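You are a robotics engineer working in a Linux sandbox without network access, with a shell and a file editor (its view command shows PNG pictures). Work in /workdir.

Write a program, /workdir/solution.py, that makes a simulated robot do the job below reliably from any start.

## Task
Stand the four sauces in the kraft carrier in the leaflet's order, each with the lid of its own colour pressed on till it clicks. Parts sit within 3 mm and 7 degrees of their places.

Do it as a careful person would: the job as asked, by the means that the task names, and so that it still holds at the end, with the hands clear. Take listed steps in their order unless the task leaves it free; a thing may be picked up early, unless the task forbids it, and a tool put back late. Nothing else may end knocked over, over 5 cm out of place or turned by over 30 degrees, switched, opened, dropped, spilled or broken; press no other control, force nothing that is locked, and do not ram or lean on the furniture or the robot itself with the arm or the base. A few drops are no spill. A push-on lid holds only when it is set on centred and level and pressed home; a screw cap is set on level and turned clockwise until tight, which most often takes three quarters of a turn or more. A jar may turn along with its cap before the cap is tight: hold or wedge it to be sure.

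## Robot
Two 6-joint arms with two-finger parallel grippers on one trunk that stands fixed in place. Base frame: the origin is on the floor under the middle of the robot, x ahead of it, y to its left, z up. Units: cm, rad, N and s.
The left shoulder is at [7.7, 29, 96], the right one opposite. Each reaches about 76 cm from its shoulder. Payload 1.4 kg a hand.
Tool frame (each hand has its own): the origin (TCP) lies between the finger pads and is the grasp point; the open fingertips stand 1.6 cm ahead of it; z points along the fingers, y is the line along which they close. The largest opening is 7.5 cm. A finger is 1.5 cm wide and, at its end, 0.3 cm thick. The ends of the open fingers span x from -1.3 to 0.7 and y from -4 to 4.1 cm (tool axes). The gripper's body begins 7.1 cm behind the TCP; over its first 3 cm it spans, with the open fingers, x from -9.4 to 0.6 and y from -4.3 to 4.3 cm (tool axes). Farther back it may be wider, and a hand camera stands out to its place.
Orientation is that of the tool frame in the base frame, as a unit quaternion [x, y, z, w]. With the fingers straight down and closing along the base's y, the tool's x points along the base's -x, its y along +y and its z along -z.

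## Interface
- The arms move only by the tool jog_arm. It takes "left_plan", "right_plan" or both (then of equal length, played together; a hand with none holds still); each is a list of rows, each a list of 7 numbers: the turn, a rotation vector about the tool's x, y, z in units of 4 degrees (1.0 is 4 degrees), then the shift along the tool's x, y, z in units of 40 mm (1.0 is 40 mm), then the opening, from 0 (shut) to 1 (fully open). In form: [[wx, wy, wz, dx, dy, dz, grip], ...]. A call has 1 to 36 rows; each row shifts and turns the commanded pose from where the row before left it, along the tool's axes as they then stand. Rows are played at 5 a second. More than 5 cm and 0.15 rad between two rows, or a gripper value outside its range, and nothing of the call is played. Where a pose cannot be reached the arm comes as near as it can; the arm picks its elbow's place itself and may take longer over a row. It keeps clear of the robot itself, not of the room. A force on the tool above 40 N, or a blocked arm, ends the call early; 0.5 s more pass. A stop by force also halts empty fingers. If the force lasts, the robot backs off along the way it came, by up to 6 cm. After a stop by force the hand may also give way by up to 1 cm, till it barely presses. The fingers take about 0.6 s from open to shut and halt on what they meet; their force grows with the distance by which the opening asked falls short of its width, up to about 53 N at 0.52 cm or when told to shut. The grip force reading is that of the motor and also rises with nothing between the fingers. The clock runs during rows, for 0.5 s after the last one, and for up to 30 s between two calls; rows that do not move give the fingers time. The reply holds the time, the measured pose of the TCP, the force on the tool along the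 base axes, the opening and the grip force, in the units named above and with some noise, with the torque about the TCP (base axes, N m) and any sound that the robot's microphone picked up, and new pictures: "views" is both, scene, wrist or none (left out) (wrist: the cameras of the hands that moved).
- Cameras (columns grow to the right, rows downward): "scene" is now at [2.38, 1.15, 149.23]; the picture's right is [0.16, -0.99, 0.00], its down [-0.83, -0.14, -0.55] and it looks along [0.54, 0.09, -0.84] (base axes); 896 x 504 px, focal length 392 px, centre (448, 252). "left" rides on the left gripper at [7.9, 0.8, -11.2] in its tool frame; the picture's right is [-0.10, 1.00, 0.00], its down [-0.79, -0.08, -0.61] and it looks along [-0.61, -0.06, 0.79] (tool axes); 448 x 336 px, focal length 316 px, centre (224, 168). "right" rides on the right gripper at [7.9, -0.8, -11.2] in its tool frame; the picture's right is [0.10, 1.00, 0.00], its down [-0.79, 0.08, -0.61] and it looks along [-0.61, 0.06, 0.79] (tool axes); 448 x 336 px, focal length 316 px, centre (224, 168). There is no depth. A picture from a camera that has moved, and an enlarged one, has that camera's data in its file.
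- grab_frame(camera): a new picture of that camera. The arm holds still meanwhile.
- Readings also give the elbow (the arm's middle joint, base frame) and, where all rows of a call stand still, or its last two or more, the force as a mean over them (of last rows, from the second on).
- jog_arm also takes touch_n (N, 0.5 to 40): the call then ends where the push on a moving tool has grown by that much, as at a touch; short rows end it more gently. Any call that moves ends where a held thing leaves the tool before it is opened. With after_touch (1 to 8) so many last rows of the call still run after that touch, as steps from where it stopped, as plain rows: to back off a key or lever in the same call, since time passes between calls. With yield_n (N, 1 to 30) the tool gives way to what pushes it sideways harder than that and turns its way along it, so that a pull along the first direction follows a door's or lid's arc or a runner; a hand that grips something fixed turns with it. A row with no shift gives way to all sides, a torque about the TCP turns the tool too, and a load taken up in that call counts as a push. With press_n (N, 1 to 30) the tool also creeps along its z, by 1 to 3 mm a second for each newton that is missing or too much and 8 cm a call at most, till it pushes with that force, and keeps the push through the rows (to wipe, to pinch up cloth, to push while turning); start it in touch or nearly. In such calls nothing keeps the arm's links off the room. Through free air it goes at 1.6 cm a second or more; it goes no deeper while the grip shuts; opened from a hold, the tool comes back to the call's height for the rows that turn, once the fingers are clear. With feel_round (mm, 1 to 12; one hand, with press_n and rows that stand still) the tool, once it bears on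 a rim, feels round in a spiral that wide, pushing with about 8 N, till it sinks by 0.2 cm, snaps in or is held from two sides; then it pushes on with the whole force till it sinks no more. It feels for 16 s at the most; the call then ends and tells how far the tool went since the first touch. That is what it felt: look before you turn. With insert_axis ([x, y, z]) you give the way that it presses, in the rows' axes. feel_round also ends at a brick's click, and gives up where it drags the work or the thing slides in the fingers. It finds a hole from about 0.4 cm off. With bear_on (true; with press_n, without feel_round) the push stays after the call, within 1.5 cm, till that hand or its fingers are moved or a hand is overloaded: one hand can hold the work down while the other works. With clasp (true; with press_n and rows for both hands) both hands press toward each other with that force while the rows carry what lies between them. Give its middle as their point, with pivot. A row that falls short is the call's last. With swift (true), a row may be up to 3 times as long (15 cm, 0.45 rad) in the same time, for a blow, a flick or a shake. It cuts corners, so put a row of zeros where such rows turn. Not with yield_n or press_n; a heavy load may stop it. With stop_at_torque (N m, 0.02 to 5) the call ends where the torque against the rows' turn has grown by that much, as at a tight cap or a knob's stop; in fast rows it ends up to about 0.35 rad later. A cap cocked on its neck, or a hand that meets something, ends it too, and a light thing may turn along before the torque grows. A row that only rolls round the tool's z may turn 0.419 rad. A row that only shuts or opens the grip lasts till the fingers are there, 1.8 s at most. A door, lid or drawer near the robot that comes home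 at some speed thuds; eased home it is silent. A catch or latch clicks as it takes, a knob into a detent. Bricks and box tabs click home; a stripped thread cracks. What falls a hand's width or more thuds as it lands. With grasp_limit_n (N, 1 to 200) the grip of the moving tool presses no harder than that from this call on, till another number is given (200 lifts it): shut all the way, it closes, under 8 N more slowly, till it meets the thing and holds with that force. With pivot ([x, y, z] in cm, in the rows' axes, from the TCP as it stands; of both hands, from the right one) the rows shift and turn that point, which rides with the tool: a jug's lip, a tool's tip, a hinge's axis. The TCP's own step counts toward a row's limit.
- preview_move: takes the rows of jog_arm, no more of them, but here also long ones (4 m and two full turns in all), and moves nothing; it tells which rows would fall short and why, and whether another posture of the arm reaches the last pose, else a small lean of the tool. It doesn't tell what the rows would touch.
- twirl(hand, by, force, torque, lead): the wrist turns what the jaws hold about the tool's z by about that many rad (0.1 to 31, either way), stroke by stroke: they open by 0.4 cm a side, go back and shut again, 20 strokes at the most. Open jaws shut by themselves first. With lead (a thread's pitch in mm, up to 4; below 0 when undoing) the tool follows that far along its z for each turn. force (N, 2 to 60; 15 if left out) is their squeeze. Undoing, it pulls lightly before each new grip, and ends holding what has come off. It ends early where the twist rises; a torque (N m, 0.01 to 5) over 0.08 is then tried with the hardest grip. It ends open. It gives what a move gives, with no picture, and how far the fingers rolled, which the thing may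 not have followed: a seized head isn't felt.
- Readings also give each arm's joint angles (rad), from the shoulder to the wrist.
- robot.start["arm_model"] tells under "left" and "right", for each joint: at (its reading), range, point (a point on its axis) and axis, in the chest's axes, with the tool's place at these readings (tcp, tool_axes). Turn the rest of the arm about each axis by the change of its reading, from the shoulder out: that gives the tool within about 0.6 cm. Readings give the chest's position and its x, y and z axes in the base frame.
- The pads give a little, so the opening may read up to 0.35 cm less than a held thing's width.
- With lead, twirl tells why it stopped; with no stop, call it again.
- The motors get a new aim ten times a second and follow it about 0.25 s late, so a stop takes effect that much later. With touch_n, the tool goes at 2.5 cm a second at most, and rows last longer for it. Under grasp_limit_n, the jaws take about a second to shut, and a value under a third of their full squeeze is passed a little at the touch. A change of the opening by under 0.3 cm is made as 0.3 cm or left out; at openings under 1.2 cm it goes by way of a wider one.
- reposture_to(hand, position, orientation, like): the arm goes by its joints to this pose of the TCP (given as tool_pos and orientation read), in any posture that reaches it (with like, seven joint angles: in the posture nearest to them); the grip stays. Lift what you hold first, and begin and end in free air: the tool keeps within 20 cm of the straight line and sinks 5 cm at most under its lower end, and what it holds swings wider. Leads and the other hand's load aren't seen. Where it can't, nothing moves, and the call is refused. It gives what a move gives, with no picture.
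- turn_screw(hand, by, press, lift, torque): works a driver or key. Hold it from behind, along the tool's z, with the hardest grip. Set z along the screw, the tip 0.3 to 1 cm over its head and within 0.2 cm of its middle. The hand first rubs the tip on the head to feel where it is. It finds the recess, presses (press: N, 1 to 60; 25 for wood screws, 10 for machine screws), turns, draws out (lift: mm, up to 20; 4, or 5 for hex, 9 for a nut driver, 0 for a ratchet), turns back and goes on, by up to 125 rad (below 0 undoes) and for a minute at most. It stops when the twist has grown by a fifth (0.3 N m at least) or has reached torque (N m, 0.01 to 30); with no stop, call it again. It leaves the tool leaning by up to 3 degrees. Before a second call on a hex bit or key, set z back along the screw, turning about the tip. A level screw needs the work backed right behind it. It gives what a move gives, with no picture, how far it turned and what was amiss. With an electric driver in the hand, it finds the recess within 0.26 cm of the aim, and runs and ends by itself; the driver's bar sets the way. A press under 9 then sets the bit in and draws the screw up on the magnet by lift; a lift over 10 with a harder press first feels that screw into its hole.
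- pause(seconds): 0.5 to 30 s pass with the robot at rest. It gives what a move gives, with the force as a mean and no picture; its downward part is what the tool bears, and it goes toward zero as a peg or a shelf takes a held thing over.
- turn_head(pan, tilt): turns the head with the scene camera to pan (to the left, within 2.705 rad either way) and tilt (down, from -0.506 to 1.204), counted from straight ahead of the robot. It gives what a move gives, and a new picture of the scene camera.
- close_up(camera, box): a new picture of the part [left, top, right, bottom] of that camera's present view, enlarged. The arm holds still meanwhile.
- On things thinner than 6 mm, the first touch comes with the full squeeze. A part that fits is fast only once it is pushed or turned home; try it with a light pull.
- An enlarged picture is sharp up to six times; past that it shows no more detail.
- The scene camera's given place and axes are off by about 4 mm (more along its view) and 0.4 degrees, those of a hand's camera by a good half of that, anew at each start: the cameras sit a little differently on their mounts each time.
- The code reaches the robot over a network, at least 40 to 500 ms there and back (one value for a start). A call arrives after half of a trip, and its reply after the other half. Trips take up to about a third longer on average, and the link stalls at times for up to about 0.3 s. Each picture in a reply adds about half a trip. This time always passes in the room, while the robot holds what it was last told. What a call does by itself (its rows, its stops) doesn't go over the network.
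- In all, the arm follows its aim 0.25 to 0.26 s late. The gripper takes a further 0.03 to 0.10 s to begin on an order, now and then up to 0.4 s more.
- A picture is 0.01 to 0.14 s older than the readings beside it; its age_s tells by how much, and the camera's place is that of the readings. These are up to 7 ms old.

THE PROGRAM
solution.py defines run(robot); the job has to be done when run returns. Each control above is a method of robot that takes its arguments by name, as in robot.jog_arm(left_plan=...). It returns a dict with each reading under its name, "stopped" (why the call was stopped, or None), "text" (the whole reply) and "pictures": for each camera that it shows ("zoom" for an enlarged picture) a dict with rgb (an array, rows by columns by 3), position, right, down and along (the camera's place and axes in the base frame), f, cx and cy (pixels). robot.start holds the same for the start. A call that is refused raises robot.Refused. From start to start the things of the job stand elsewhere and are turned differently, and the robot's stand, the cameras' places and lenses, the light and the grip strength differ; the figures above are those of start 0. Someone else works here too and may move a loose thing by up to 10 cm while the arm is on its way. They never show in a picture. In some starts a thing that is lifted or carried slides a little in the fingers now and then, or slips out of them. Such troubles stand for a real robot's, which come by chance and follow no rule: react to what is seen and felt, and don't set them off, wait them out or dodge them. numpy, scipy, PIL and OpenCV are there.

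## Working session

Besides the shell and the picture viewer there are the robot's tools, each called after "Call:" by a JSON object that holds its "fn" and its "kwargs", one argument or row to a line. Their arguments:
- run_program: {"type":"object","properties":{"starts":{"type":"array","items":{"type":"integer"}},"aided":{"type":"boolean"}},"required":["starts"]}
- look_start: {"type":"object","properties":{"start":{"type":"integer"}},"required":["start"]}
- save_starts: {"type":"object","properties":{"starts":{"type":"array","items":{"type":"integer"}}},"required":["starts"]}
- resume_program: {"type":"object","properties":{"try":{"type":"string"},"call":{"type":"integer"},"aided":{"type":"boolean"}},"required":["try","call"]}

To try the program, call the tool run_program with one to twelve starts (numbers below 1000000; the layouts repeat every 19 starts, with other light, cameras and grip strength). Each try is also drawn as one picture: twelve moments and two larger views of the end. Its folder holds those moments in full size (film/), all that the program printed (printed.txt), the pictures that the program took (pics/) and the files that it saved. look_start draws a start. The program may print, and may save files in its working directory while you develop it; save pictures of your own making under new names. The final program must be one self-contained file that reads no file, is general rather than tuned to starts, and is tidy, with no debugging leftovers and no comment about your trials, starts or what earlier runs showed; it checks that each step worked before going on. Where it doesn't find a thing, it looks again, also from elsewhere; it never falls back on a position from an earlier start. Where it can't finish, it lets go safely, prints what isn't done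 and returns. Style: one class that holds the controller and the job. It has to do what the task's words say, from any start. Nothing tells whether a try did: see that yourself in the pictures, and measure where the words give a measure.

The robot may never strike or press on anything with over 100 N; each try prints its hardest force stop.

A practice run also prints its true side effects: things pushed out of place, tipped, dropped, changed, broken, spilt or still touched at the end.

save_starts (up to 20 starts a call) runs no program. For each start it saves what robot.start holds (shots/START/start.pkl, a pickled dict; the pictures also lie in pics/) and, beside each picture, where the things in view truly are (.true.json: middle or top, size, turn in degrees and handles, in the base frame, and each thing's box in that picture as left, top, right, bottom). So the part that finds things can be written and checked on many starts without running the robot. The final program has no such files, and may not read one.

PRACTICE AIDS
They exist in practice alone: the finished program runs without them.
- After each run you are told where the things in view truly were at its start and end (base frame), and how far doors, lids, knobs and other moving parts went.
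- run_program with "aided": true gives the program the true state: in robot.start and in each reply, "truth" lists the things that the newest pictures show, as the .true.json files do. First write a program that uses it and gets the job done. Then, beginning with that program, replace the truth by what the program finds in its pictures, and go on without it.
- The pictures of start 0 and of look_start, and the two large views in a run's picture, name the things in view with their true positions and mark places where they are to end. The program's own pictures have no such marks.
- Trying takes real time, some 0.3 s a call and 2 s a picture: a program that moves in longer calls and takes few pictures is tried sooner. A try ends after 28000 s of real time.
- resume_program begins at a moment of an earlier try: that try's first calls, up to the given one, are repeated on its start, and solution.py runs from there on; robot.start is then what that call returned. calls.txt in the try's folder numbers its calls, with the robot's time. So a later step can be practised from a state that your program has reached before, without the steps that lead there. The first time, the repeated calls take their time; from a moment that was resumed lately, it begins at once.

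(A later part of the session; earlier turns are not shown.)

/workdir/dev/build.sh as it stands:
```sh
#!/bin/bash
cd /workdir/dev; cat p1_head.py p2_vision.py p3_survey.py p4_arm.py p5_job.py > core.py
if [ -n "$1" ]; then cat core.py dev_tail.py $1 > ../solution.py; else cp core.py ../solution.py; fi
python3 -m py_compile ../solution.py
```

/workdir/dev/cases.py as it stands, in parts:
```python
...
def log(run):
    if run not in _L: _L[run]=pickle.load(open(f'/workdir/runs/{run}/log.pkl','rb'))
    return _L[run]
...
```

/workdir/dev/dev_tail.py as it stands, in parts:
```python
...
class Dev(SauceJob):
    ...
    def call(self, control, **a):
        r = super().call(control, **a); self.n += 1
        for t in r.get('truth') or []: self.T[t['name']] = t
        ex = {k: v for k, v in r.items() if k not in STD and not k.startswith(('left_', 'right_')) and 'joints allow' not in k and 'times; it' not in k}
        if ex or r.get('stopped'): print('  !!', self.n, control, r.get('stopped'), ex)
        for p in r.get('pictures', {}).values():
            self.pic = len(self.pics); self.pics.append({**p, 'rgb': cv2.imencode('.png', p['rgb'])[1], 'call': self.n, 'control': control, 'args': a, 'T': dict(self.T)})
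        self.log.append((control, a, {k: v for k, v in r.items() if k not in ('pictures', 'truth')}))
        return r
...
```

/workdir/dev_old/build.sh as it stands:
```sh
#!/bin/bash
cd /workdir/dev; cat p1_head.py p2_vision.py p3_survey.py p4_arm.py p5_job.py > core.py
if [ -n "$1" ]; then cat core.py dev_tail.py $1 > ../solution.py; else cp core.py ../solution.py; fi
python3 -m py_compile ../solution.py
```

```bash
cd /workdir/dev && sed -i "s/and 'times; it' not in k}/and 'times; it' not in k and 'stops so far' not in k}/" dev_tail.py && sed -i "s/grep -v \"{'heard': 'snap'}\"/grep -v -e \"{'heard': 'snap'}\" -e 'None {.stops so far' | head -\${3:-25}/" rep.sh && cat rep.sh && n=$(grep -n "!! 202" ../runs/017_start20/printed.txt | cut -d: -f1); sed -n "$((n-14)),$((n+1))p" ../runs/017_start20/printed.txt | cut -c1-260; python3 - <<'EOF'
from cases import *
L=log('017_start20')['log']
for k in range(192,204):
    c,a,r=L[k]
    print(k+1,c,len(a.get('right_plan',[])),r.get('right_tool_pos'),r.get('right_ft_force'),r.get('right_grip_width'),r.get('time'))
print(np.array(L[201][1]['right_plan']))
print(L[201][2]['text'][:600])
EOF
```

```text
#!/bin/bash
cd /workdir/runs; for d in $1_start*; do echo "== $d  snaps $(grep -c "'snap'" $d/printed.txt) $(grep -o 't=[0-9]*' $d/printed.txt | tail -1)"; grep -E "SLIP|Trouble|!!|Error|press False|SLID |LEFT \[\(|PLAN none|not done" $d/printed.txt | grep -v -e "{'heard': 'snap'}" -e 'None {.stops so far' | head -${3:-25} | cut -c1-${2:-170}; grep TRUE $d/printed.txt | tail -1 | sed 's/ | /\n/g' | grep -vE "z(78.0|79.4) t[01]$" ; done
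 [218] ~sight_held c181 share 0.65 seen 1.00 dp [-0.12  0.23  0.03] dw [0.41 0.56 0.  ]
 [224] ~sight_held c184 share 0.68 seen 1.00 dp [ 0.05  0.09 -0.1 ] dw [-0.9  -0.46  0.  ]
 [230] ~sight_carrier c184 share 0.83 seen 0.23 dp [0.07 0.36 0.37] dw [ 0.37  0.18 -3.24]
 [231] sight_carrier c184 share 0.97 seen 0.23 dp [0.01 0.53 0.32] dw [ 0.77  0.08 -4.24]
 [232] ~sight_carrier c184 share 0.75 seen 0.28 dp [-0.06 -0.01  0.11] dw [-2.33  0.18  0.16]
 [233] ~sight_carrier c184 share 0.38 seen 0.03 dp [-0.01  0.02  0.01] dw [-0.01  0.02 -0.08]
   off [-0.51  0.16  5.21] lean 1.7 F [-10.4, -7.7, -0.9]
 [234] ~sight_held c186 share 0.68 seen 1.00 dp [-0.    0.01  0.  ] dw [ 0.55 -0.62  0.  ]
 [240] ~sight_carrier c186 share 0.83 seen 0.23 dp [-0.11  0.14 -0.1 ] dw [ 0.32 -0.54  0.04]
   off [ 0.18 -0.15  1.44] lean 0.3 F [0.3, 0.8, 2.8]
   nudge 3 [ 0.18 -0.15  1.44] -> [-0.04 -0.03  1.13]
 [241] ~sight_held c191 share 0.71 seen 1.00 dp [ 0.02  0.01 -0.02] dw [0.38 0.06 0.  ]
 [242] ~sight_carrier c191 share 0.95 seen 0.20 dp [ 0.02 -0.01 -0.06] dw [ 0.17 -0.26 -0.04]
   off [ 0.1  -0.11  0.83] lean 0.1 F [-1.0, -1.1, 4.2]
  !! 202 jog_arm stopped in row 3 (right hand): the force on the tool passed its limit at 57 N (the readings are from after the stop); the commanded pose is now the measured one {'stops so far': '1, the hardest at 57 N', 'stopped in row 3 (right hand)': 'the f
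Trouble: stopped in row 3 (right hand): the force on the tool passed its limit at 57 N (the readings are from after the stop); the commanded pose is now the measured one
193 jog_arm 3 [45.66, 2.15, 81.16] [-0.6, 0.1, 10.5] 4.92 343.5
194 jog_arm 3 [45.66, 2.14, 81.13] [0.0, 0.3, 14.2] 4.92 344.8
195 jog_arm 3 [45.64, 2.17, 81.05] [-2.0, -2.4, 17.1] 4.92 346.1
196 jog_arm 3 [45.64, 2.16, 81.0] [-2.5, -2.2, 20.5] 4.92 347.5
197 jog_arm 3 [45.52, 2.05, 80.8] [-0.3, -0.9, 22.7] 4.92 348.8
198 jog_arm 3 [45.49, 2.05, 80.71] [-2.2, -3.3, 26.4] 4.92 350.1
199 jog_arm 3 [45.36, 1.93, 80.24] [-2.0, -1.6, 27.1] 4.92 351.4
200 jog_arm 3 [45.32, 1.91, 80.19] [-1.1, -1.6, 29.6] 4.92 352.8
201 jog_arm 3 [45.29, 1.92, 80.09] [0.0, -1.2, 32.5] 4.94 354.1
202 jog_arm 3 [45.86, 2.28, 79.51] [-0.4, -0.3, 5.2] 4.88 355.7
203 jog_arm 8 [45.31, 1.75, 83.52] [-1.1, -0.2, -4.0] 4.88 358.0
204 reposture_to 0 [45.31, 1.7, 83.47] [-0.6, -0.9, -0.8] 4.88 359.0
[[ 0.01  0.29 -0.    0.13 -0.01  0.11  0.  ]
 [ 0.01  0.29 -0.    0.13 -0.01  0.11  0.  ]
 [ 0.    0.    0.    0.    0.    0.    0.  ]]
time: 355.7
left_tool_pos: [24.22, 43.56, 99.25]
left_orientation: [-0.007, 1.0, 0.004, -0.002]
left_ft_force: [0.2, 0.2, -0.6]
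left_moment: [0.01, -0.01, 0.0]
left_grip_width: 5.55
left_gripper_force: 0.1
left_joint angles: [-0.536, -0.03, 0.0, 1.806, 1.365, 1.581, -0.522]
left_elbow: [7.01, 30.58, 122.4]
right_tool_pos: [45.86, 2.28, 79.51]
right_orientation: [-0.295, 0.942, 0.047, 0.152]
right_ft_force: [-0.4, -0.3, 5.2]
right_moment: [-0.02, -0.17, -0.07]
right_grip_width: 4.88
right_gripper_force: 23.9
right_joint angles: [0.682, 0.969, 0.0, 1.133, 0.721, 1.595, 0.072]
right_elbow: [24.4,
```

```bash
cd /workdir/dev && ./build.sh && python3 -m pyflakes ../solution.py 2>&1 | head; wc -l ../solution.py; cp ../solution.py final_v018.py
```

```text
python3.13: No module named pyflakes
1253 ../solution.py
```

Call:
{"fn": "run_program", "kwargs": {
  "starts": [100,101,102,103,104,105,106,107,108,109,110,111]
}}

```text
start 100: the program ran to its end; ended at 449 s after 254 calls; force stops 0; side effects: none; picture: runs/018_start100/film.png
truly, at the start (base frame, cm): kraft cup carrier middle [55.9, -5.2, 77.0], turned -49.0 degrees; red chilli sauce portion middle [47.6, 15.8, 78.1], turned -131.0 degrees; yellow mustard sauce portion middle [37.7, 19.8, 78.1], turned -96.0 degrees; green herb sauce portion middle [46.5, 26.9, 78.1], turned -96.0 degrees; black soy sauce portion middle [38.5, 27.7, 78.1], turned -96.0 degrees; red sauce lid middle [53.4, -25.3, 76.9], turned -94.0 degrees; yellow sauce lid middle [44.8, -32.7, 76.9], turned -94.0 degrees; green sauce lid middle [52.8, -33.3, 76.9], turned -94.0 degrees; black sauce lid middle [45.4, -24.7, 76.9], turned -94.0 degrees; scalloped lunch box right front flap middle [32.2, -63.7, 89.9], turned to 82.6 degrees (shut 0.0, open 90.0); scalloped lunch box front wall middle [41.3, -60.2, 91.3], turned to 71.9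 degrees (shut 0.0, open 90.0); scalloped lunch box right wall middle [31.5, -67.9, 84.5], turned to 69.4 degrees (shut 0.0, open 90.0); white cup tray middle [42.1, 23.3, 76.4], turned -96.0 degrees; scalloped lunch box left front flap middle [50.6, -62.9, 90.0], turned to 82.5 degrees (shut 0.0, open 90.0); scalloped lunch box left wall middle [51.8, -67.1, 84.5], turned to 69.0 degrees (shut 0.0, open 90.0); grey lid tray middle [49.1, -29.0, 76.4], turned -94.0 degrees
truly, at the end (base frame, cm): kraft cup carrier middle [37.7, -1.5, 77.0], turned -78.0 degrees; green herb sauce portion middle [38.4, -4.6, 78.0], turned -131.0 degrees; black soy sauce portion middle [39.6, -10.5, 78.0], turned -135.0 degrees; red sauce lid middle [35.8, 7.5, 79.4], turned -46.0 degrees; yellow sauce lid middle [37.0, 1.5, 79.4], turned -9.0 degrees; green sauce lid middle [38.4, -4.6, 79.4], turned -17.0 degrees; black sauce lid middle [39.6, -10.5, 79.4], turned -24.0 degrees; scalloped lunch box right front flap middle [32.2, -63.7, 89.9], turned to 82.6 degrees (shut 0.0, open 90.0); scalloped lunch box front wall middle [41.3, -60.2, 91.3], turned to 71.9 degrees (shut 0.0, open 90.0); scalloped lunch box right wall middle [31.5, -67.9, 84.5], turned to 69.4 degrees (shut 0.0, open 90.0); scalloped lunch box middle [41.5, -65.3, 82.0], turned -178.0 degrees; scalloped lunch box left front flap middle [50.6, -62.9, 90.0], turned to 82.5 degrees (shut 0.0, open 90.0); white cup tray middle [42.1, 23.3, 76.4], turned -96.0 degrees; grey lid tray middle [49.3, -28.7, 76.4], turned -94.0 degrees; scalloped lunch box left wall middle [51.8, -67.1, 84.5], turned to 69.0 degrees (shut 0.0, open 90.0)
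truly, parts that move: scalloped lunch box right front flap turns from 0 (shut) to 90 (open) degrees: 82.6 at the start, 82.6 to 82.6 on the way, 82.6 at the end; scalloped lunch box front wall turns from 0 (shut) to 90 (open) degrees: 71.9 at the start, 71.9 to 71.9 on the way, 71.9 at the end; scalloped lunch box right wall turns from 0 (shut) to 90 (open) degrees: 69.4 at the start, 69.4 to 69.4 on the way, 69.4 at the end; scalloped lunch box left front flap turns from 0 (shut) to 90 (open) degrees: 82.5 at the start, 82.5 to 82.5 on the way, 82.5 at the end; scalloped lunch box left wall turns from 0 (shut) to 90 (open) degrees: 69 at the start, 69 to 69 on the way, 69 at the end
All four sauces stand closed in order.

start 101: the program ran to its end; ended at 36 s after 20 calls; force stops 0; side effects: none; picture: runs/018_start101/film.png
truly, at the start (base frame, cm): kraft cup carrier middle [46.6, -6.6, 77.0], turned 161.0 degrees; red chilli sauce portion middle [48.8, 14.0, 78.1], turned -90.0 degrees; yellow mustard sauce portion middle [40.8, 14.0, 78.1], turned -90.0 degrees; green herb sauce portion middle [51.3, 23.9, 78.1], turned 102.0 degrees; black soy sauce portion middle [40.8, 22.0, 78.1], turned -90.0 degrees; red sauce lid middle [55.3, -31.9, 76.9], turned -99.0 degrees; yellow sauce lid middle [46.2, -38.6, 76.9], turned -99.0 degrees; green sauce lid middle [54.1, -39.8, 76.9], turned -99.0 degrees; black sauce lid middle [47.4, -30.7, 76.9], turned -99.0 degrees; scalloped lunch box right front flap middle [32.2, -68.7, 89.9], turned to 82.6 degrees (shut 0.0, open 90.0); scalloped lunch box front wall middle [41.3, -65.2, 91.3], turned to 71.9 degrees (shut 0.0, open 90.0); scalloped lunch box right wall middle [31.5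, -72.9, 84.5], turned to 69.4 degrees (shut 0.0, open 90.0); scalloped lunch box left front flap middle [50.6, -67.9, 90.0], turned to 82.5 degrees (shut 0.0, open 90.0); white cup tray middle [44.8, 18.0, 76.4], turned -90.0 degrees; grey lid tray middle [50.7, -35.3, 76.4], turned -99.0 degrees; scalloped lunch box left wall middle [51.8, -72.1, 84.5], turned to 69.0 degrees (shut 0.0, open 90.0)
truly, at the end (base frame, cm): kraft cup carrier middle [45.8, -10.0, 77.0], turned 164.0 degrees; red chilli sauce portion middle [48.8, 14.0, 78.1], turned -90.0 degrees; yellow mustard sauce portion middle [40.8, 14.0, 78.1], turned -90.0 degrees; green herb sauce portion middle [51.3, 23.9, 78.1], turned 102.0 degrees; black soy sauce portion middle [40.8, 22.0, 78.1], turned -90.0 degrees; red sauce lid middle [55.3, -31.9, 76.9], turned -99.0 degrees; yellow sauce lid middle [46.2, -38.6, 76.9], turned -99.0 degrees; green sauce lid middle [54.1, -39.8, 76.9], turned -99.0 degrees; white cup tray middle [44.8, 18.0, 76.4], turned -90.0 degrees; grey lid tray middle [50.7, -35.3, 76.4], turned -99.0 degrees; sauce set leaflet middle [84.8, 6.7, 89.5], turned -88.0 degrees
truly, parts that move: scalloped lunch box right front flap turns from 0 (shut) to 90 (open) degrees: 82.6 at the start, 82.6 to 82.6 on the way, 82.6 at the end; scalloped lunch box front wall turns from 0 (shut) to 90 (open) degrees: 71.9 at the start, 71.9 to 71.9 on the way, 71.9 at the end; scalloped lunch box right wall turns from 0 (shut) to 90 (open) degrees: 69.4 at the start, 69.4 to 69.4 on the way, 69.4 at the end; scalloped lunch box left front flap turns from 0 (shut) to 90 (open) degrees: 82.5 at the start, 82.5 to 82.5 on the way, 82.5 at the end; scalloped lunch box left wall turns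 from 0 (shut) to 90 (open) degrees: 69 at the start, 69 to 69 on the way, 69 at the end
Trouble: the fingers missed the carrier
Trouble: a pose is out of reach
Trouble: a pose is out of reach
Trouble: a pose is out of reach
Trouble: a pose is out of reach
Trouble: a pose is out of reach
Trouble: a pose is out of reach
Trouble: a pose is out of reach
Trouble: a pose is out of reach
Not done: the cup in pocket 1, the cup in pocket 2, the cup in pocket 3, the cup in pocket 4, the lid in pocket 1, the lid in pocket 2, the lid in pocket 3, the lid in pocket 4

start 102: the program ran to its end; ended at 412 s after 255 calls; force stops 0; side effects: none; picture: runs/018_start102/film.png
truly, at the start (base frame, cm): kraft cup carrier middle [55.3, -2.3, 77.0], turned -16.0 degrees; red chilli sauce portion middle [47.2, 19.2, 78.1], turned -105.0 degrees; yellow mustard sauce portion middle [40.8, 19.0, 78.1], turned -90.0 degrees; black soy sauce portion middle [40.8, 27.0, 78.1], turned -90.0 degrees; yellow sauce lid middle [45.2, -35.5, 76.9], turned -95.0 degrees; green sauce lid middle [53.2, -36.1, 76.9], turned -95.0 degrees; black sauce lid middle [45.9, -27.5, 76.9], turned -95.0 degrees; white cup tray middle [44.8, 23.0, 76.4], turned -90.0 degrees; grey lid tray middle [49.5, -31.8, 76.4], turned -95.0 degrees
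truly, at the end (base frame, cm): kraft cup carrier middle [40.1, 4.0, 77.0], turned -31.0 degrees; green herb sauce portion middle [42.7, 2.4, 78.0], turned 45.0 degrees; black soy sauce portion middle [48.1, -0.8, 78.0], turned -122.0 degrees; red sauce lid middle [32.1, 8.9, 79.4], turned 5.0 degrees; yellow sauce lid middle [37.5, 5.7, 79.4], turned -82.0 degrees; green sauce lid middle [42.7, 2.4, 79.4], turned -75.0 degrees; black sauce lid middle [48.1, -0.8, 79.4], turned -80.0 degrees; scalloped lunch box right front flap middle [32.2, -63.7, 89.9], turned to 82.6 degrees (shut 0.0, open 90.0); scalloped lunch box front wall middle [41.3, -60.2, 91.3], turned to 71.9 degrees (shut 0.0, open 90.0); scalloped lunch box right wall middle [31.5, -67.9, 84.5], turned to 69.4 degrees (shut 0.0, open 90.0); scalloped lunch box left front flap middle [50.6, -62.9, 90.0], turned to 82.5 degrees (shut 0.0, open 90.0); grey lid tray middle [49.7, -31.6, 76.4], turned -95.0 degrees; white cup tray middle [44.8, 23.0, 76.4], turned -90.0 degrees; scalloped lunch box left wall middle [51.8, -67.1, 84.5], turned to 69.0 degrees (shut 0.0, open 90.0)
truly, parts that move: scalloped lunch box front wall turns from 0 (shut) to 90 (open) degrees: 71.9 at the start, 71.9 to 71.9 on the way, 71.9 at the end; scalloped lunch box right wall turns from 0 (shut) to 90 (open) degrees: 69.4 at the start, 69.4 to 69.4 on the way, 69.4 at the end; scalloped lunch box left front flap turns from 0 (shut) to 90 (open) degrees: 82.5 at the start, 82.5 to 82.5 on the way, 82.5 at the end; scalloped lunch box left wall turns from 0 (shut) to 90 (open) degrees: 69 at the start, 69 to 69 on the way, 69 at the end; box blank right back flap turns from 0 (shut) to 90 (open) degrees: 0 at the start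, 0 to 0 on the way, 0 at the end; scalloped lunch box right front flap turns from 0 (shut) to 90 (open) degrees: 82.6 at the start, 82.6 to 82.6 on the way, 82.6 at the end
Trouble: the yellow cup is not where it was
All four sauces stand closed in order.

start 103: the program ran to its end; ended at 426 s after 238 calls; force stops 0; side effects: none; picture: runs/018_start103/film.png
truly, at the start (base frame, cm): kraft cup carrier middle [41.8, 1.2, 77.0], turned -167.0 degrees; red chilli sauce portion middle [40.5, 22.7, 78.1], turned 17.0 degrees; yellow mustard sauce portion middle [30.4, 21.7, 78.1], turned -94.0 degrees; green herb sauce portion middle [38.8, 29.2, 78.1], turned -94.0 degrees; black soy sauce portion middle [30.9, 29.7, 78.1], turned -94.0 degrees; red sauce lid middle [45.0, -23.2, 76.9], turned -100.0 degrees; yellow sauce lid middle [35.8, -29.7, 76.9], turned -100.0 degrees; green sauce lid middle [43.6, -31.1, 76.9], turned -100.0 degrees; black sauce lid middle [37.2, -21.8, 76.9], turned -100.0 degrees; grey lid tray middle [40.4, -26.4, 76.4], turned -100.0 degrees; white cup tray middle [34.6, 25.5, 76.4], turned -94.0 degrees
truly, at the end (base frame, cm): kraft cup carrier middle [39.2, -1.4, 77.0], turned -168.0 degrees; red chilli sauce portion middle [48.3, 0.6, 78.0], turned 6.0 degrees; yellow mustard sauce portion middle [42.2, -0.7, 78.0], turned -89.0 degrees; green herb sauce portion middle [36.2, -2.1, 78.0], turned -112.0 degrees; black soy sauce portion middle [30.2, -3.3, 78.0], turned -119.0 degrees; red sauce lid middle [48.3, 0.6, 79.4], turned -71.0 degrees; yellow sauce lid middle [42.2, -0.7, 79.4], turned -63.0 degrees; green sauce lid middle [36.2, -2.1, 79.4], turned -56.0 degrees; black sauce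 lid middle [30.2, -3.3, 79.4], turned -65.0 degrees; scalloped lunch box front wall middle [31.3, -55.2, 91.3], turned to 71.9 degrees (shut 0.0, open 90.0); scalloped lunch box right front flap middle [22.2, -58.7, 89.9], turned to 82.6 degrees (shut 0.0, open 90.0); scalloped lunch box left front flap middle [40.6, -57.9, 90.0], turned to 82.5 degrees (shut 0.0, open 90.0); scalloped lunch box right wall middle [21.5, -62.9, 84.5], turned to 69.4 degrees (shut 0.0, open 90.0); scalloped lunch box left wall middle [41.8, -62.1, 84.5], turned to 69.0 degrees (shut 0.0, open 90.0); white cup tray middle [34.6, 25.5, 76.4], turned -94.0 degrees; grey lid tray middle [40.5, -26.7, 76.4], turned -101.0 degrees
truly, parts that move: scalloped lunch box right front flap turns from 0 (shut) to 90 (open) degrees: 82.6 at the start, 82.6 to 82.6 on the way, 82.6 at the end; scalloped lunch box right wall turns from 0 (shut) to 90 (open) degrees: 69.4 at the start, 69.4 to 69.4 on the way, 69.4 at the end; scalloped lunch box back wall turns from 0 (shut) to 90 (open) degrees: 57.3 at the start, 57.3 to 57.3 on the way, 57.3 at the end; scalloped lunch box front wall turns from 0 (shut) to 90 (open) degrees: 71.9 at the start, 71.9 to 71.9 on the way, 71.9 at the end; box blank right back flap turns from 0 (shut) to 90 (open) degrees: 0 at the start, 0 to 0 on the way, 0 at the end; scalloped lunch box left front flap turns from 0 (shut) to 90 (open) degrees: 82.5 at the start, 82.5 to 82.5 on the way, 82.5 at the end; scalloped lunch box left wall turns from 0 (shut) to 90 (open) degrees: 69 at the start, 69 to 69 on the way, 69 at the end
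All four sauces stand closed in order.

start 104: the program ran to its end; ended at 506 s after 247 calls; force stops 0; side effects: none; picture: runs/018_start104/film.png
truly, at the start (base frame, cm): kraft cup carrier middle [35.9, -9.0, 77.0], turned -17.0 degrees; red chilli sauce portion middle [37.3, 13.1, 78.1], turned -99.0 degrees; yellow mustard sauce portion middle [29.4, 14.4, 78.1], turned -99.0 degrees; green herb sauce portion middle [38.6, 21.0, 78.1], turned -99.0 degrees; black soy sauce portion middle [30.7, 22.3, 78.1], turned -99.0 degrees; red sauce lid middle [44.0, -32.6, 76.9], turned -93.0 degrees; yellow sauce lid middle [35.7, -40.2, 76.9], turned -93.0 degrees; green sauce lid middle [43.7, -40.6, 76.9], turned -93.0 degrees; black sauce lid middle [36.0, -32.2, 76.9], turned -93.0 degrees; grey lid tray middle [39.9, -36.4, 76.4], turned -93.0 degrees; white cup tray middle [34.0, 17.7, 76.4], turned -99.0 degrees; scalloped lunch box front wall middle [31.3, -65.2, 91.3], turned to 71.9 degrees (shut 0.0, open 90.0)
truly, at the end (base frame, cm): kraft cup carrier middle [36.1, -1.0, 77.0], turned -17.0 degrees; green herb sauce portion middle [39.2, -1.9, 78.0], turned -123.0 degrees; black soy sauce portion middle [45.1, -3.8, 78.0], turned -118.0 degrees; red sauce lid middle [27.3, 1.8, 79.4], turned -80.0 degrees; yellow sauce lid middle [33.2, -0.1, 79.4], turned -58.0 degrees; green sauce lid middle [39.2, -1.9, 79.4], turned -63.0 degrees; black sauce lid middle [45.1, -3.8, 79.4], turned -74.0 degrees; scalloped lunch box front wall middle [31.3, -65.2, 91.3], turned to 71.9 degrees (shut 0.0, open 90.0); scalloped lunch box right front flap middle [22.2, -68.7, 89.9], turned to 82.6 degrees (shut 0.0, open 90.0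); grey lid tray middle [40.0, -36.3, 76.4], turned -93.0 degrees; scalloped lunch box right wall middle [21.5, -72.9, 84.5], turned to 69.4 degrees (shut 0.0, open 90.0); white cup tray middle [34.0, 17.7, 76.4], turned -99.0 degrees; rubber stamp middle [55.5, -59.5, 79.9], turned -82.0 degrees
truly, parts that move: scalloped lunch box front wall turns from 0 (shut) to 90 (open) degrees: 71.9 at the start, 71.9 to 71.9 on the way, 71.9 at the end; scalloped lunch box right front flap turns from 0 (shut) to 90 (open) degrees: 82.6 at the start, 82.6 to 82.6 on the way, 82.6 at the end; box blank right back flap turns from 0 (shut) to 90 (open) degrees: 0 at the start, 0 to 0 on the way, 0 at the end; scalloped lunch box right wall turns from 0 (shut) to 90 (open) degrees: 69.4 at the start, 69.4 to 69.4 on the way, 69.4 at the end; order box back wall turns from 0 (shut) to 90 (open) degrees: 90.7 at the start, 90.7 to 90.7 on the way, 90.7 at the end
Trouble: the green lid is not where it was
All four sauces stand closed in order.

start 105: the program ran to its end; ended at 407 s after 253 calls; force stops 0; side effects: none; picture: runs/018_start105/film.png
truly, at the start (base frame, cm): kraft cup carrier middle [52.9, -7.7, 77.0], turned -1.0 degrees; red chilli sauce portion middle [49.5, 7.4, 78.1], turned 8.0 degrees; yellow mustard sauce portion middle [40.3, 10.3, 78.1], turned -93.0 degrees; green herb sauce portion middle [48.8, 17.8, 78.1], turned -93.0 degrees; black soy sauce portion middle [40.8, 18.3, 78.1], turned -93.0 degrees; red sauce lid middle [53.4, -36.2, 76.9], turned -95.0 degrees; yellow sauce lid middle [44.8, -43.5, 76.9], turned -95.0 degrees; green sauce lid middle [52.8, -44.2, 76.9], turned -95.0 degrees; black sauce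 lid middle [45.4, -35.5, 76.9], turned -95.0 degrees; grey lid tray middle [49.1, -39.8, 76.4], turned -95.0 degrees; white cup tray middle [44.6, 14.1, 76.4], turned -93.0 degrees; sixth folded box blank right back flap middle [55.4, 66.1, 77.2], turned to -0.3 degrees (shut 0.0, open 90.0); seventh folded box blank right back flap middle [55.6, 68.3, 77.6], turned to -0.1 degrees (shut 0.0, open 90.0)
truly, at the end (base frame, cm): kraft cup carrier middle [40.9, -8.3, 77.0], turned 44.0 degrees; red chilli sauce portion middle [47.7, -1.9, 78.0], turned 1.0 degrees; yellow mustard sauce portion middle [43.2, -6.2, 78.0], turned -110.0 degrees; green herb sauce portion middle [38.7, -10.5, 78.0], turned -170.0 degrees; black soy sauce portion middle [34.1, -14.7, 78.0], turned -175.0 degrees; red sauce lid middle [47.7, -1.9, 79.4], turned -50.0 degrees; yellow sauce lid middle [43.2, -6.2, 79.4], turned -38.0 degrees; green sauce lid middle [38.7, -10.5, 79.4], turned -45.0 degrees; black sauce lid middle [34.1, -14.7, 79.4], turned -55.0 degrees; scalloped lunch box right front flap middle [32.2, -73.7, 89.9], turned to 82.6 degrees (shut 0.0, open 90.0); scalloped lunch box front wall middle [41.3, -70.2, 91.3], turned to 71.9 degrees (shut 0.0, open 90.0); grey lid tray middle [49.1, -40.1, 76.4], turned -96.0 degrees; scalloped lunch box right wall middle [31.4, -77.9, 84.5], turned to 69.4 degrees (shut 0.0, open 90.0); scalloped lunch box middle [41.5, -75.3, 82.0], turned -178.0 degrees; white cup tray middle [44.6, 14.1, 76.4], turned -93.0 degrees
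truly, parts that move: sixth folded box blank right back flap turns from 0 (shut) to 90 (open) degrees: -0.3 at the start, -0.3 to -0.3 on the way, -0.3 at the end; seventh folded box blank right back flap turns from 0 (shut) to 90 (open) degrees: -0.1 at the start, -0.1 to -0.1 on the way, -0.1 at the end; scalloped lunch box right front flap turns from 0 (shut) to 90 (open) degrees: 82.6 at the start, 82.6 to 82.6 on the way, 82.6 at the end; scalloped lunch box front wall turns from 0 (shut) to 90 (open) degrees: 71.9 at the start, 71.9 to 71.9 on the way, 71.9 at the end; scalloped lunch box right wall turns from 0 (shut) to 90 (open) degrees: 69.4 at the start, 69.4 to 69.4 on the way, 69.4 at the end; scalloped lunch box left front flap turns from 0 (shut) to 90 (open) degrees: 82.5 at the start, 82.5 to 82.5 on the way, 82.5 at the end; box blank right back flap turns from 0 (shut) to 90 (open) degrees: 0 at the start, 0 to 0 on the way, 0 at the end; scalloped lunch box left wall turns from 0 (shut) to 90 (open) degrees: 69 at the start, 69 to 69 on the way, 69 at the end
All four sauces stand closed in order.

start 106: the program ran to its end; ended at 395 s after 238 calls; force stops 0; side effects: none; picture: runs/018_start106/film.png
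truly, at the start (base frame, cm): kraft cup carrier middle [42.5, -0.1, 77.0], turned -9.0 degrees; red chilli sauce portion middle [43.9, 14.1, 78.1], turned -85.0 degrees; yellow mustard sauce portion middle [36.0, 13.5, 78.1], turned -85.0 degrees; green herb sauce portion middle [45.4, 22.9, 78.1], turned 33.0 degrees; black soy sauce portion middle [35.3, 21.4, 78.1], turned -85.0 degrees; red sauce lid middle [50.5, -32.2, 76.9], turned -90.0 degrees; yellow sauce lid middle [42.4, -40.1, 76.9], turned -90.0 degrees; green sauce lid middle [50.4, -40.2, 76.9], turned -90.0 degrees; black sauce lid middle [42.5, -32.1, 76.9], turned -90.0 degrees; scalloped lunch box front wall middle [36.3, -65.2, 91.3], turned to 71.9 degrees (shut 0.0, open 90.0); scalloped lunch box left front flap middle [45.6, -67.9, 90.0], turned to 82.5 degrees (shut 0.0, open 90.0); grey lid tray middle [46.4, -36.2, 76.4], turned -90.0 degrees; scalloped lunch box left wall middle [46.8, -72.1, 84.5], turned to 69.0 degrees (shut 0.0, open 90.0); white cup tray middle [39.6, 17.8, 76.4], turned -85.0 degrees; rubber stamp middle [60.5, -59.5, 79.9], turned -82.0 degrees; sixth folded box blank right back flap middle [50.4, 71.1, 77.2], turned to -0.3 degrees (shut 0.0, open 90.0)
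truly, at the end (base frame, cm): kraft cup carrier middle [42.5, 0.0, 77.0], turned -9.0 degrees; yellow mustard sauce portion middle [39.5, 0.5, 78.0], turned -100.0 degrees; green herb sauce portion middle [45.7, -0.4, 78.0], turned 9.0 degrees; black soy sauce portion middle [51.7, -1.3, 78.0], turned -102.0 degrees; red sauce lid middle [33.2, 1.4, 79.4], turned -65.0 degrees; yellow sauce lid middle [39.5, 0.5, 79.4], turned -46.0 degrees; green sauce lid middle [45.7, -0.4, 79.4], turned -55.0 degrees; black sauce lid middle [51.7, -1.3, 79.4], turned -54.0 degrees; scalloped lunch box front wall middle [36.3, -65.2, 91.3], turned to 71.9 degrees (shut 0.0, open 90.0); scalloped lunch box right front flap middle [27.2, -68.7, 89.9], turned to 82.6 degrees (shut 0.0, open 90.0); grey lid tray middle [46.5, -36.3, 76.4], turned -91.0 degrees; scalloped lunch box right wall middle [26.5, -72.9, 84.5], turned to 69.4 degrees (shut 0.0, open 90.0); white cup tray middle [39.6, 17.8, 76.4], turned -85.0 degrees; rubber stamp middle [60.5, -59.5, 79.9], turned -82.0 degrees
truly, parts that move: scalloped lunch box front wall turns from 0 (shut) to 90 (open) degrees: 71.9 at the start, 71.9 to 71.9 on the way, 71.9 at the end; scalloped lunch box left front flap turns from 0 (shut) to 90 (open) degrees: 82.5 at the start, 82.5 to 82.5 on the way, 82.5 at the end; scalloped lunch box left wall turns from 0 (shut) to 90 (open) degrees: 69 at the start, 69 to 69 on the way, 69 at the end; sixth folded box blank right back flap turns from 0 (shut) to 90 (open) degrees: -0.3 at the start, -0.3 to -0.3 on the way, -0.3 at the end; scalloped lunch box right front flap turns from 0 (shut) to 90 (open) degrees: 82.6 at the start, 82.6 to 82.6 on the way, 82.6 at the end; scalloped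 lunch box right wall turns from 0 (shut) to 90 (open) degrees: 69.4 at the start, 69.4 to 69.4 on the way, 69.4 at the end; box blank right back flap turns from 0 (shut) to 90 (open) degrees: 0 at the start, 0 to 0 on the way, 0 at the end; order box back wall turns from 0 (shut) to 90 (open) degrees: 90.7 at the start, 90.7 to 90.7 on the way, 90.7 at the end
Trouble: the black cup is not where it was
All four sauces stand closed in order.

start 107: the program ran to its end; ended at 387 s after 241 calls; force stops 0; side effects: none; picture: runs/018_start107/film.png
truly, at the start (base frame, cm): kraft cup carrier middle [49.6, -3.9, 77.0], turned 142.0 degrees; red chilli sauce portion middle [42.8, 17.7, 78.1], turned -85.0 degrees; yellow mustard sauce portion middle [35.8, 20.2, 78.1], turned -91.0 degrees; green herb sauce portion middle [44.0, 28.0, 78.1], turned -91.0 degrees; black soy sauce portion middle [36.0, 28.2, 78.1], turned -91.0 degrees; red sauce lid middle [49.4, -27.9, 76.9], turned -88.0 degrees; yellow sauce lid middle [41.7, -36.2, 76.9], turned -88.0 degrees; green sauce lid middle [49.7, -35.9, 76.9], turned -88.0 degrees; black sauce lid middle [41.4, -28.2, 76.9], turned -88.0 degrees; white cup tray middle [39.9, 24.1, 76.4], turned -91.0 degrees; grey lid tray middle [45.5, -32.1, 76.4], turned -88.0 degrees
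truly, at the end (base frame, cm): kraft cup carrier middle [39.5, 2.3, 77.0], turned 142.0 degrees; yellow mustard sauce portion middle [37.2, 4.3, 78.0], turned -114.0 degrees; green herb sauce portion middle [42.0, 0.4, 78.0], turned -127.0 degrees; black soy sauce portion middle [46.9, -3.4, 78.0], turned -126.0 degrees; red sauce lid middle [32.3, 8.1, 79.4], turned 10.0 degrees; yellow sauce lid middle [37.2, 4.3, 79.4], turned -89.0 degrees; green sauce lid middle [42.0, 0.4, 79.4], turned -83.0 degrees; black sauce lid middle [46.9, -3.4, 79.4], turned -88.0 degrees; scalloped lunch box front wall middle [36.3, -60.2, 91.3], turned to 71.9 degrees (shut 0.0, open 90.0); scalloped lunch box right front flap middle [27.2, -63.7, 89.9], turned to 82.6 degrees (shut 0.0, open 90.0); scalloped lunch box right wall middle [26.5, -67.9, 84.5], turned to 69.4 degrees (shut 0.0, open 90.0); grey lid tray middle [45.6, -31.5, 76.4], turned -88.0 degrees; white cup tray middle [39.9, 24.1, 76.4], turned -91.0 degrees; scalloped lunch box left wall middle [46.8, -67.1, 84.5], turned to 69.0 degrees (shut 0.0, open 90.0); rubber stamp middle [60.5, -54.5, 79.9], turned -82.0 degrees
truly, parts that move: scalloped lunch box front wall turns from 0 (shut) to 90 (open) degrees: 71.9 at the start, 71.9 to 71.9 on the way, 71.9 at the end; scalloped lunch box right front flap turns from 0 (shut) to 90 (open) degrees: 82.6 at the start, 82.6 to 82.6 on the way, 82.6 at the end; scalloped lunch box right wall turns from 0 (shut) to 90 (open) degrees: 69.4 at the start, 69.4 to 69.4 on the way, 69.4 at the end; scalloped lunch box left wall turns from 0 (shut) to 90 (open) degrees: 69 at the start, 69 to 69 on the way, 69 at the end; order box back wall turns from 0 (shut) to 90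 (open) degrees: 90.7 at the start, 90.7 to 90.7 on the way, 90.7 at the end
All four sauces stand closed in order.

start 108: the program ran to its end; ended at 539 s after 324 calls; force stops 0; side effects: none; picture: runs/018_start108/film.png
truly, at the start (base frame, cm): kraft cup carrier middle [55.7, -0.8, 77.0], turned 148.0 degrees; red chilli sauce portion middle [54.5, 18.1, 78.1], turned 25.0 degrees; yellow mustard sauce portion middle [43.9, 17.5, 78.1], turned -80.0 degrees; green herb sauce portion middle [50.5, 26.7, 78.1], turned -80.0 degrees; black soy sauce portion middle [42.6, 25.3, 78.1], turned -80.0 degrees; red sauce lid middle [58.5, -27.5, 76.9], turned -81.0 degrees; yellow sauce lid middle [51.8, -36.6, 76.9], turned -81.0 degrees; green sauce lid middle [59.7, -35.4, 76.9], turned -81.0 degrees; black sauce lid middle [50.6, -28.7, 76.9], turned -81.0 degrees; scalloped lunch box right front flap middle [37.2, -63.7, 89.9], turned to 82.6 degrees (shut 0.0, open 90.0); scalloped lunch box front wall middle [46.3, -60.2, 91.3], turned to 71.9 degrees (shut 0.0, open 90.0); scalloped lunch box right wall middle [36.5, -67.9, 84.5], turned to 69.4 degrees (shut 0.0, open 90.0); scalloped lunch box left front flap middle [55.6, -63.0, 90.0], turned to 82.5 degrees (shut 0.0, open 90.0); white cup tray middle [47.2, 22.1, 76.4], turned -80.0 degrees; scalloped lunch box left wall middle [56.8, -67.1, 84.5], turned to 69.0 degrees (shut 0.0, open 90.0); grey lid tray middle [55.1, -32.0, 76.4], turned -81.0 degrees
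truly, at the end (base frame, cm): kraft cup carrier middle [38.9, 2.0, 77.0], turned 152.0 degrees; red chilli sauce portion middle [30.7, 6.2, 78.0], turned 5.0 degrees; yellow mustard sauce portion middle [36.2, 3.5, 78.0], turned -93.0 degrees; green herb sauce portion middle [41.6, 0.6, 78.0], turned -107.0 degrees; black soy sauce portion middle [47.2, -2.5, 78.0], turned -103.0 degrees; red sauce lid middle [58.9, -28.5, 76.9], turned -79.0 degrees; yellow sauce lid middle [52.5, -37.7, 76.9], turned -83.0 degrees; green sauce lid middle [60.4, -36.7, 76.9], turned -83.0 degrees; black sauce lid middle [51.5, -29.8, 76.9], turned -83.0 degrees; scalloped lunch box right front flap middle [37.2, -63.7, 89.9], turned to 82.6 degrees (shut 0.0, open 90.0); scalloped lunch box front wall middle [46.3, -60.2, 91.3], turned to 71.9 degrees (shut 0.0, open 90.0); scalloped lunch box right wall middle [36.5, -67.9, 84.5], turned to 69.4 degrees (shut 0.0, open 90.0); scalloped lunch box middle [46.5, -65.3, 82.0], turned -178.0 degrees; scalloped lunch box left front flap middle [55.6, -63.0, 90.0], turned to 82.5 degrees (shut 0.0, open 90.0); white cup tray middle [47.2, 22.1, 76.4], turned -80.0 degrees; grey lid tray middle [56.0, -33.5, 76.4], turned -83.0 degrees
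truly, parts that move: scalloped lunch box right front flap turns from 0 (shut) to 90 (open) degrees: 82.6 at the start, 82.6 to 82.6 on the way, 82.6 at the end; scalloped lunch box front wall turns from 0 (shut) to 90 (open) degrees: 71.9 at the start, 71.9 to 71.9 on the way, 71.9 at the end; scalloped lunch box right wall turns from 0 (shut) to 90 (open) degrees: 69.4 at the start, 69.4 to 69.4 on the way, 69.4 at the end; scalloped lunch box left front flap turns from 0 (shut) to 90 (open) degrees: 82.5 at the start, 82.5 to 82.5 on the way, 82.5 at the end; scalloped lunch box left wall turns from 0 (shut) to 90 (open) degrees: 69 at the start, 69 to 69 on the way, 69 at the end; box blank right back flap turns from 0 (shut) to 90 (open) degrees: 0 at the start, 0 to 0 on the way, 0 at the end; scalloped lunch box right back flap turns from 0 (shut) to 90 (open) degrees: 77.7 at the start, 77.7 to 77.7 on the way, 77.7 at the end
Trouble: the arm fell short
Trouble: the fingers do not get round the red lid
Trouble: the arm fell short
Trouble: the arm fell short
Trouble: the arm fell short
Trouble: the arm fell short
Not done: the lid in pocket 1, the lid in pocket 2, the lid in pocket 3, the lid in pocket 4

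start 109: the program ran to its end; ended at 458 s after 261 calls; force stops 0; side effects: none; picture: runs/018_start109/film.png
truly, at the start (base frame, cm): kraft cup carrier middle [42.1, 2.8, 77.0], turned 23.0 degrees; red chilli sauce portion middle [42.8, 22.1, 78.1], turned 173.0 degrees; yellow mustard sauce portion middle [34.6, 20.8, 78.1], turned -96.0 degrees; green herb sauce portion middle [43.3, 28.0, 78.1], turned -96.0 degrees; black soy sauce portion middle [35.4, 28.8, 78.1], turned -96.0 degrees; red sauce lid middle [48.7, -25.3, 76.9], turned -92.0 degrees; yellow sauce lid middle [40.4, -33.0, 76.9], turned -92.0 degrees; green sauce lid middle [48.4, -33.3, 76.9], turned -92.0 degrees; black sauce lid middle [40.7, -25.0, 76.9], turned -92.0 degrees; white cup tray middle [39.0, 24.4, 76.4], turned -96.0 degrees; grey lid tray middle [44.5, -29.2, 76.4], turned -92.0 degrees
truly, at the end (base frame, cm): kraft cup carrier middle [38.2, -0.3, 77.0], turned 23.0 degrees; red chilli sauce portion middle [46.8, 3.3, 78.0], turned -159.0 degrees; yellow mustard sauce portion middle [41.1, 0.9, 78.0], turned -83.0 degrees; green herb sauce portion middle [35.3, -1.5, 78.0], turned -90.0 degrees; black soy sauce portion middle [29.7, -3.9, 78.0], turned -101.0 degrees; red sauce lid middle [46.8, 3.3, 79.4], turned -53.0 degrees; yellow sauce lid middle [41.1, 0.9, 79.4], turned -39.0 degrees; green sauce lid middle [35.3, -1.5, 79.4], turned -38.0 degrees; black sauce lid middle [29.7, -3.9, 79.4], turned -49.0 degrees; scalloped lunch box front wall middle [36.3, -60.2, 91.3], turned to 71.9 degrees (shut 0.0, open 90.0); scalloped lunch box right front flap middle [27.2, -63.7, 89.9], turned to 82.6 degrees (shut 0.0, open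 90.0); scalloped lunch box right wall middle [26.5, -67.9, 84.5], turned to 69.4 degrees (shut 0.0, open 90.0); scalloped lunch box left front flap middle [45.6, -62.9, 90.0], turned to 82.5 degrees (shut 0.0, open 90.0); white cup tray middle [39.0, 24.4, 76.4], turned -96.0 degrees; grey lid tray middle [44.9, -28.7, 76.4], turned -93.0 degrees; scalloped lunch box left wall middle [46.8, -67.1, 84.5], turned to 69.0 degrees (shut 0.0, open 90.0)
truly, parts that move: scalloped lunch box front wall turns from 0 (shut) to 90 (open) degrees: 71.9 at the start, 71.9 to 71.9 on the way, 71.9 at the end; scalloped lunch box right front flap turns from 0 (shut) to 90 (open) degrees: 82.6 at the start, 82.6 to 82.6 on the way, 82.6 at the end; scalloped lunch box right wall turns from 0 (shut) to 90 (open) degrees: 69.4 at the start, 69.4 to 69.4 on the way, 69.4 at the end; scalloped lunch box left wall turns from 0 (shut) to 90 (open) degrees: 69 at the start, 69 to 69 on the way, 69 at the end; box blank right back flap turns from 0 (shut) to 90 (open) degrees: 0 at the start, 0 to 0 on the way, 0 at the end; scalloped lunch box left front flap turns from 0 (shut) to 90 (open) degrees: 82.5 at the start, 82.5 to 82.5 on the way, 82.5 at the end
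All four sauces stand closed in order.

start 110: the program ran to its end; ended at 464 s after 273 calls; force stops 0; side effects: none; picture: runs/018_start110/film.png
truly, at the start (base frame, cm): kraft cup carrier middle [40.9, -7.0, 77.0], turned -172.0 degrees; red chilli sauce portion middle [39.2, 12.3, 78.1], turned -87.0 degrees; yellow mustard sauce portion middle [31.2, 11.8, 78.1], turned -87.0 degrees; green herb sauce portion middle [41.5, 21.9, 78.1], turned -170.0 degrees; black soy sauce portion middle [30.7, 19.8, 78.1], turned -87.0 degrees; red sauce lid middle [44.5, -31.1, 76.9], turned -70.0 degrees; yellow sauce lid middle [39.7, -41.3, 76.9], turned -70.0 degrees; green sauce lid middle [47.2, -38.6, 76.9], turned -70.0 degrees; black sauce lid middle [37.0, -33.8, 76.9], turned -70.0 degrees; grey lid tray middle [42.1, -36.2, 76.4], turned -70.0 degrees; white cup tray middle [35.0, 16.0, 76.4], turned -87.0 degrees
truly, at the end (base frame, cm): kraft cup carrier middle [38.4, -2.3, 77.0], turned -173.0 degrees; red chilli sauce portion middle [47.7, -1.2, 78.0], turned -93.0 degrees; yellow mustard sauce portion middle [41.5, -2.0, 78.0], turned -74.0 degrees; green herb sauce portion middle [35.3, -2.6, 78.0], turned -173.0 degrees; black soy sauce portion middle [29.3, -3.4, 78.0], turned -87.0 degrees; red sauce lid middle [47.7, -1.2, 79.4], turned -34.0 degrees; yellow sauce lid middle [41.5, -2.0, 79.4], turned -13.0 degrees; green sauce lid middle [35.3, -2.6, 79.4], turned -15.0 degrees; black sauce lid middle [29.3, -3.4, 79.4], turned -31.0 degrees; scalloped lunch box front wall middle [31.3, -65.2, 91.3], turned to 71.9 degrees (shut 0.0, open 90.0); grey lid tray middle [42.3, -35.8, 76.4], turned -69.0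 degrees; white cup tray middle [35.0, 16.0, 76.4], turned -87.0 degrees; rubber stamp middle [55.5, -59.5, 79.9], turned -82.0 degrees
truly, parts that move: scalloped lunch box right wall turns from 0 (shut) to 90 (open) degrees: 69.4 at the start, 69.4 to 69.4 on the way, 69.4 at the end; scalloped lunch box front wall turns from 0 (shut) to 90 (open) degrees: 71.9 at the start, 71.9 to 71.9 on the way, 71.9 at the end; box blank right back flap turns from 0 (shut) to 90 (open) degrees: 0 at the start, 0 to 0 on the way, 0 at the end; box blank right skirt turns from 0 (shut) to 90 (open) degrees: 148.2 at the start, 148.2 to 148.2 on the way, 148.2 at the end; order box back wall turns from 0 (shut) to 90 (open) degrees: 90.7 at the start, 90.7 to 90.7 on the way, 90.7 at the end; sixth folded box blank right back flap turns from 0 (shut) to 90 (open) degrees: -0.3 at the start, -0.3 to -0.3 on the way, -0.3 at the end; fourth folded box blank left back flap turns from 0 (shut) to 90 (open) degrees: 0.5 at the start, 0.5 to 0.5 on the way, 0.5 at the end; sixth folded box blank right skirt turns from 0 (shut) to 90 (open) degrees: 0.2 at the start, 0.2 to 0.2 on the way, 0.2 at the end
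Trouble: the fingers do not get round the black lid
All four sauces stand closed in order.

start 111: the program ran to its end; ended at 412 s after 237 calls; force stops 0; side effects: none; picture: runs/018_start111/film.png
truly, at the start (base frame, cm): kraft cup carrier middle [51.2, -2.5, 77.0], turned -86.0 degrees; yellow mustard sauce portion middle [33.9, 19.1, 78.1], turned -90.0 degrees; green herb sauce portion middle [43.2, 28.8, 78.1], turned 84.0 degrees; black soy sauce portion middle [33.9, 27.1, 78.1], turned -90.0 degrees; red sauce lid middle [49.4, -25.3, 76.9], turned -74.0 degrees; yellow sauce lid middle [43.9, -35.2, 76.9], turned -74.0 degrees; green sauce lid middle [51.6, -33.0, 76.9], turned -74.0 degrees; black sauce lid middle [41.7, -27.5, 76.9], turned -74.0 degrees; white cup tray middle [37.9, 23.1, 76.4], turned -90.0 degrees; grey lid tray middle [46.7, -30.3, 76.4], turned -74.0 degrees
truly, at the end (base frame, cm): kraft cup carrier middle [39.4, -0.7, 77.0], turned -85.0 degrees; red chilli sauce portion middle [38.8, 8.5, 78.0], turned -108.0 degrees; green herb sauce portion middle [39.7, -3.7, 78.0], turned 41.0 degrees; black soy sauce portion middle [40.2, -9.9, 78.0], turned -133.0 degrees; red sauce lid middle [38.8, 8.5, 79.4], turned -29.0 degrees; yellow sauce lid middle [39.1, 2.4, 79.4], turned -6.0 degrees; green sauce lid middle [39.7, -3.7, 79.4], turned -1.0 degrees; black sauce lid middle [40.2, -9.9, 79.4], turned -16.0 degrees; scalloped lunch box front wall middle [36.3, -60.2, 91.3], turned to 71.9 degrees (shut 0.0, open 90.0); scalloped lunch box right front flap middle [27.2, -63.7, 89.9], turned to 82.6 degrees (shut 0.0, open 90.0); scalloped lunch box right wall middle [26.5, -67.9, 84.5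], turned to 69.4 degrees (shut 0.0, open 90.0); scalloped lunch box middle [36.5, -65.3, 82.0], turned -178.0 degrees; scalloped lunch box left front flap middle [45.6, -62.9, 90.0], turned to 82.5 degrees (shut 0.0, open 90.0); white cup tray middle [37.9, 23.1, 76.4], turned -90.0 degrees; grey lid tray middle [46.8, -30.6, 76.4], turned -75.0 degrees; scalloped lunch box left wall middle [46.8, -67.1, 84.5], turned to 69.0 degrees (shut 0.0, open 90.0)
truly, parts that move: scalloped lunch box front wall turns from 0 (shut) to 90 (open) degrees: 71.9 at the start, 71.9 to 71.9 on the way, 71.9 at the end; scalloped lunch box right front flap turns from 0 (shut) to 90 (open) degrees: 82.6 at the start, 82.6 to 82.6 on the way, 82.6 at the end; scalloped lunch box right wall turns from 0 (shut) to 90 (open) degrees: 69.4 at the start, 69.4 to 69.4 on the way, 69.4 at the end; scalloped lunch box left wall turns from 0 (shut) to 90 (open) degrees: 69 at the start, 69 to 69 on the way, 69 at the end; scalloped lunch box left front flap turns from 0 (shut) to 90 (open) degrees: 82.5 at the start, 82.5 to 82.5 on the way, 82.5 at the end; box blank right back flap turns from 0 (shut) to 90 (open) degrees: 0 at the start, 0 to 0 on the way, 0 at the end
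All four sauces stand closed in order.
```

```bash
cd /workdir/runs/018_start101; ls . pics; cut -c1-260 calls.txt; echo; cd ../018_start108; grep -n -i "reach\|short" calls.txt | cut -c1-420 | head -12
```

```text
.:
calls.txt
film
film.png
pics
printed.txt
solution.py

pics:
000_left.json
000_left.png
000_right.json
000_right.png
000_scene.json
000_scene.png
003_scene.json
003_scene.png
004_zoom.json
004_zoom.png
005_zoom.json
005_zoom.png
006_zoom.json
006_zoom.png
007_zoom.json
007_zoom.png
008_zoom.json
008_zoom.png
009_zoom.json
009_zoom.png
012_right.json
012_right.png
014_right.json
014_right.png
021_right.json
021_right.png
1 1.9 s jog_arm
2 3.9 s jog_arm
3 5.3 s turn_head
4 5.7 s close_up
5 6.6 s close_up
6 7.3 s close_up
7 7.8 s close_up
8 8.3 s close_up
9 8.9 s close_up
10 15.4 s jog_arm
11 15.7 s grab_frame
12 18.8 s jog_arm
13 19.0 s grab_frame
14 21.4 s jog_arm
15 23.1 s jog_arm
16 24.9 s jog_arm
17 27.3 s jog_arm
18 27.5 s grab_frame
19 34.5 s jog_arm
20 36.3 s jog_arm
```

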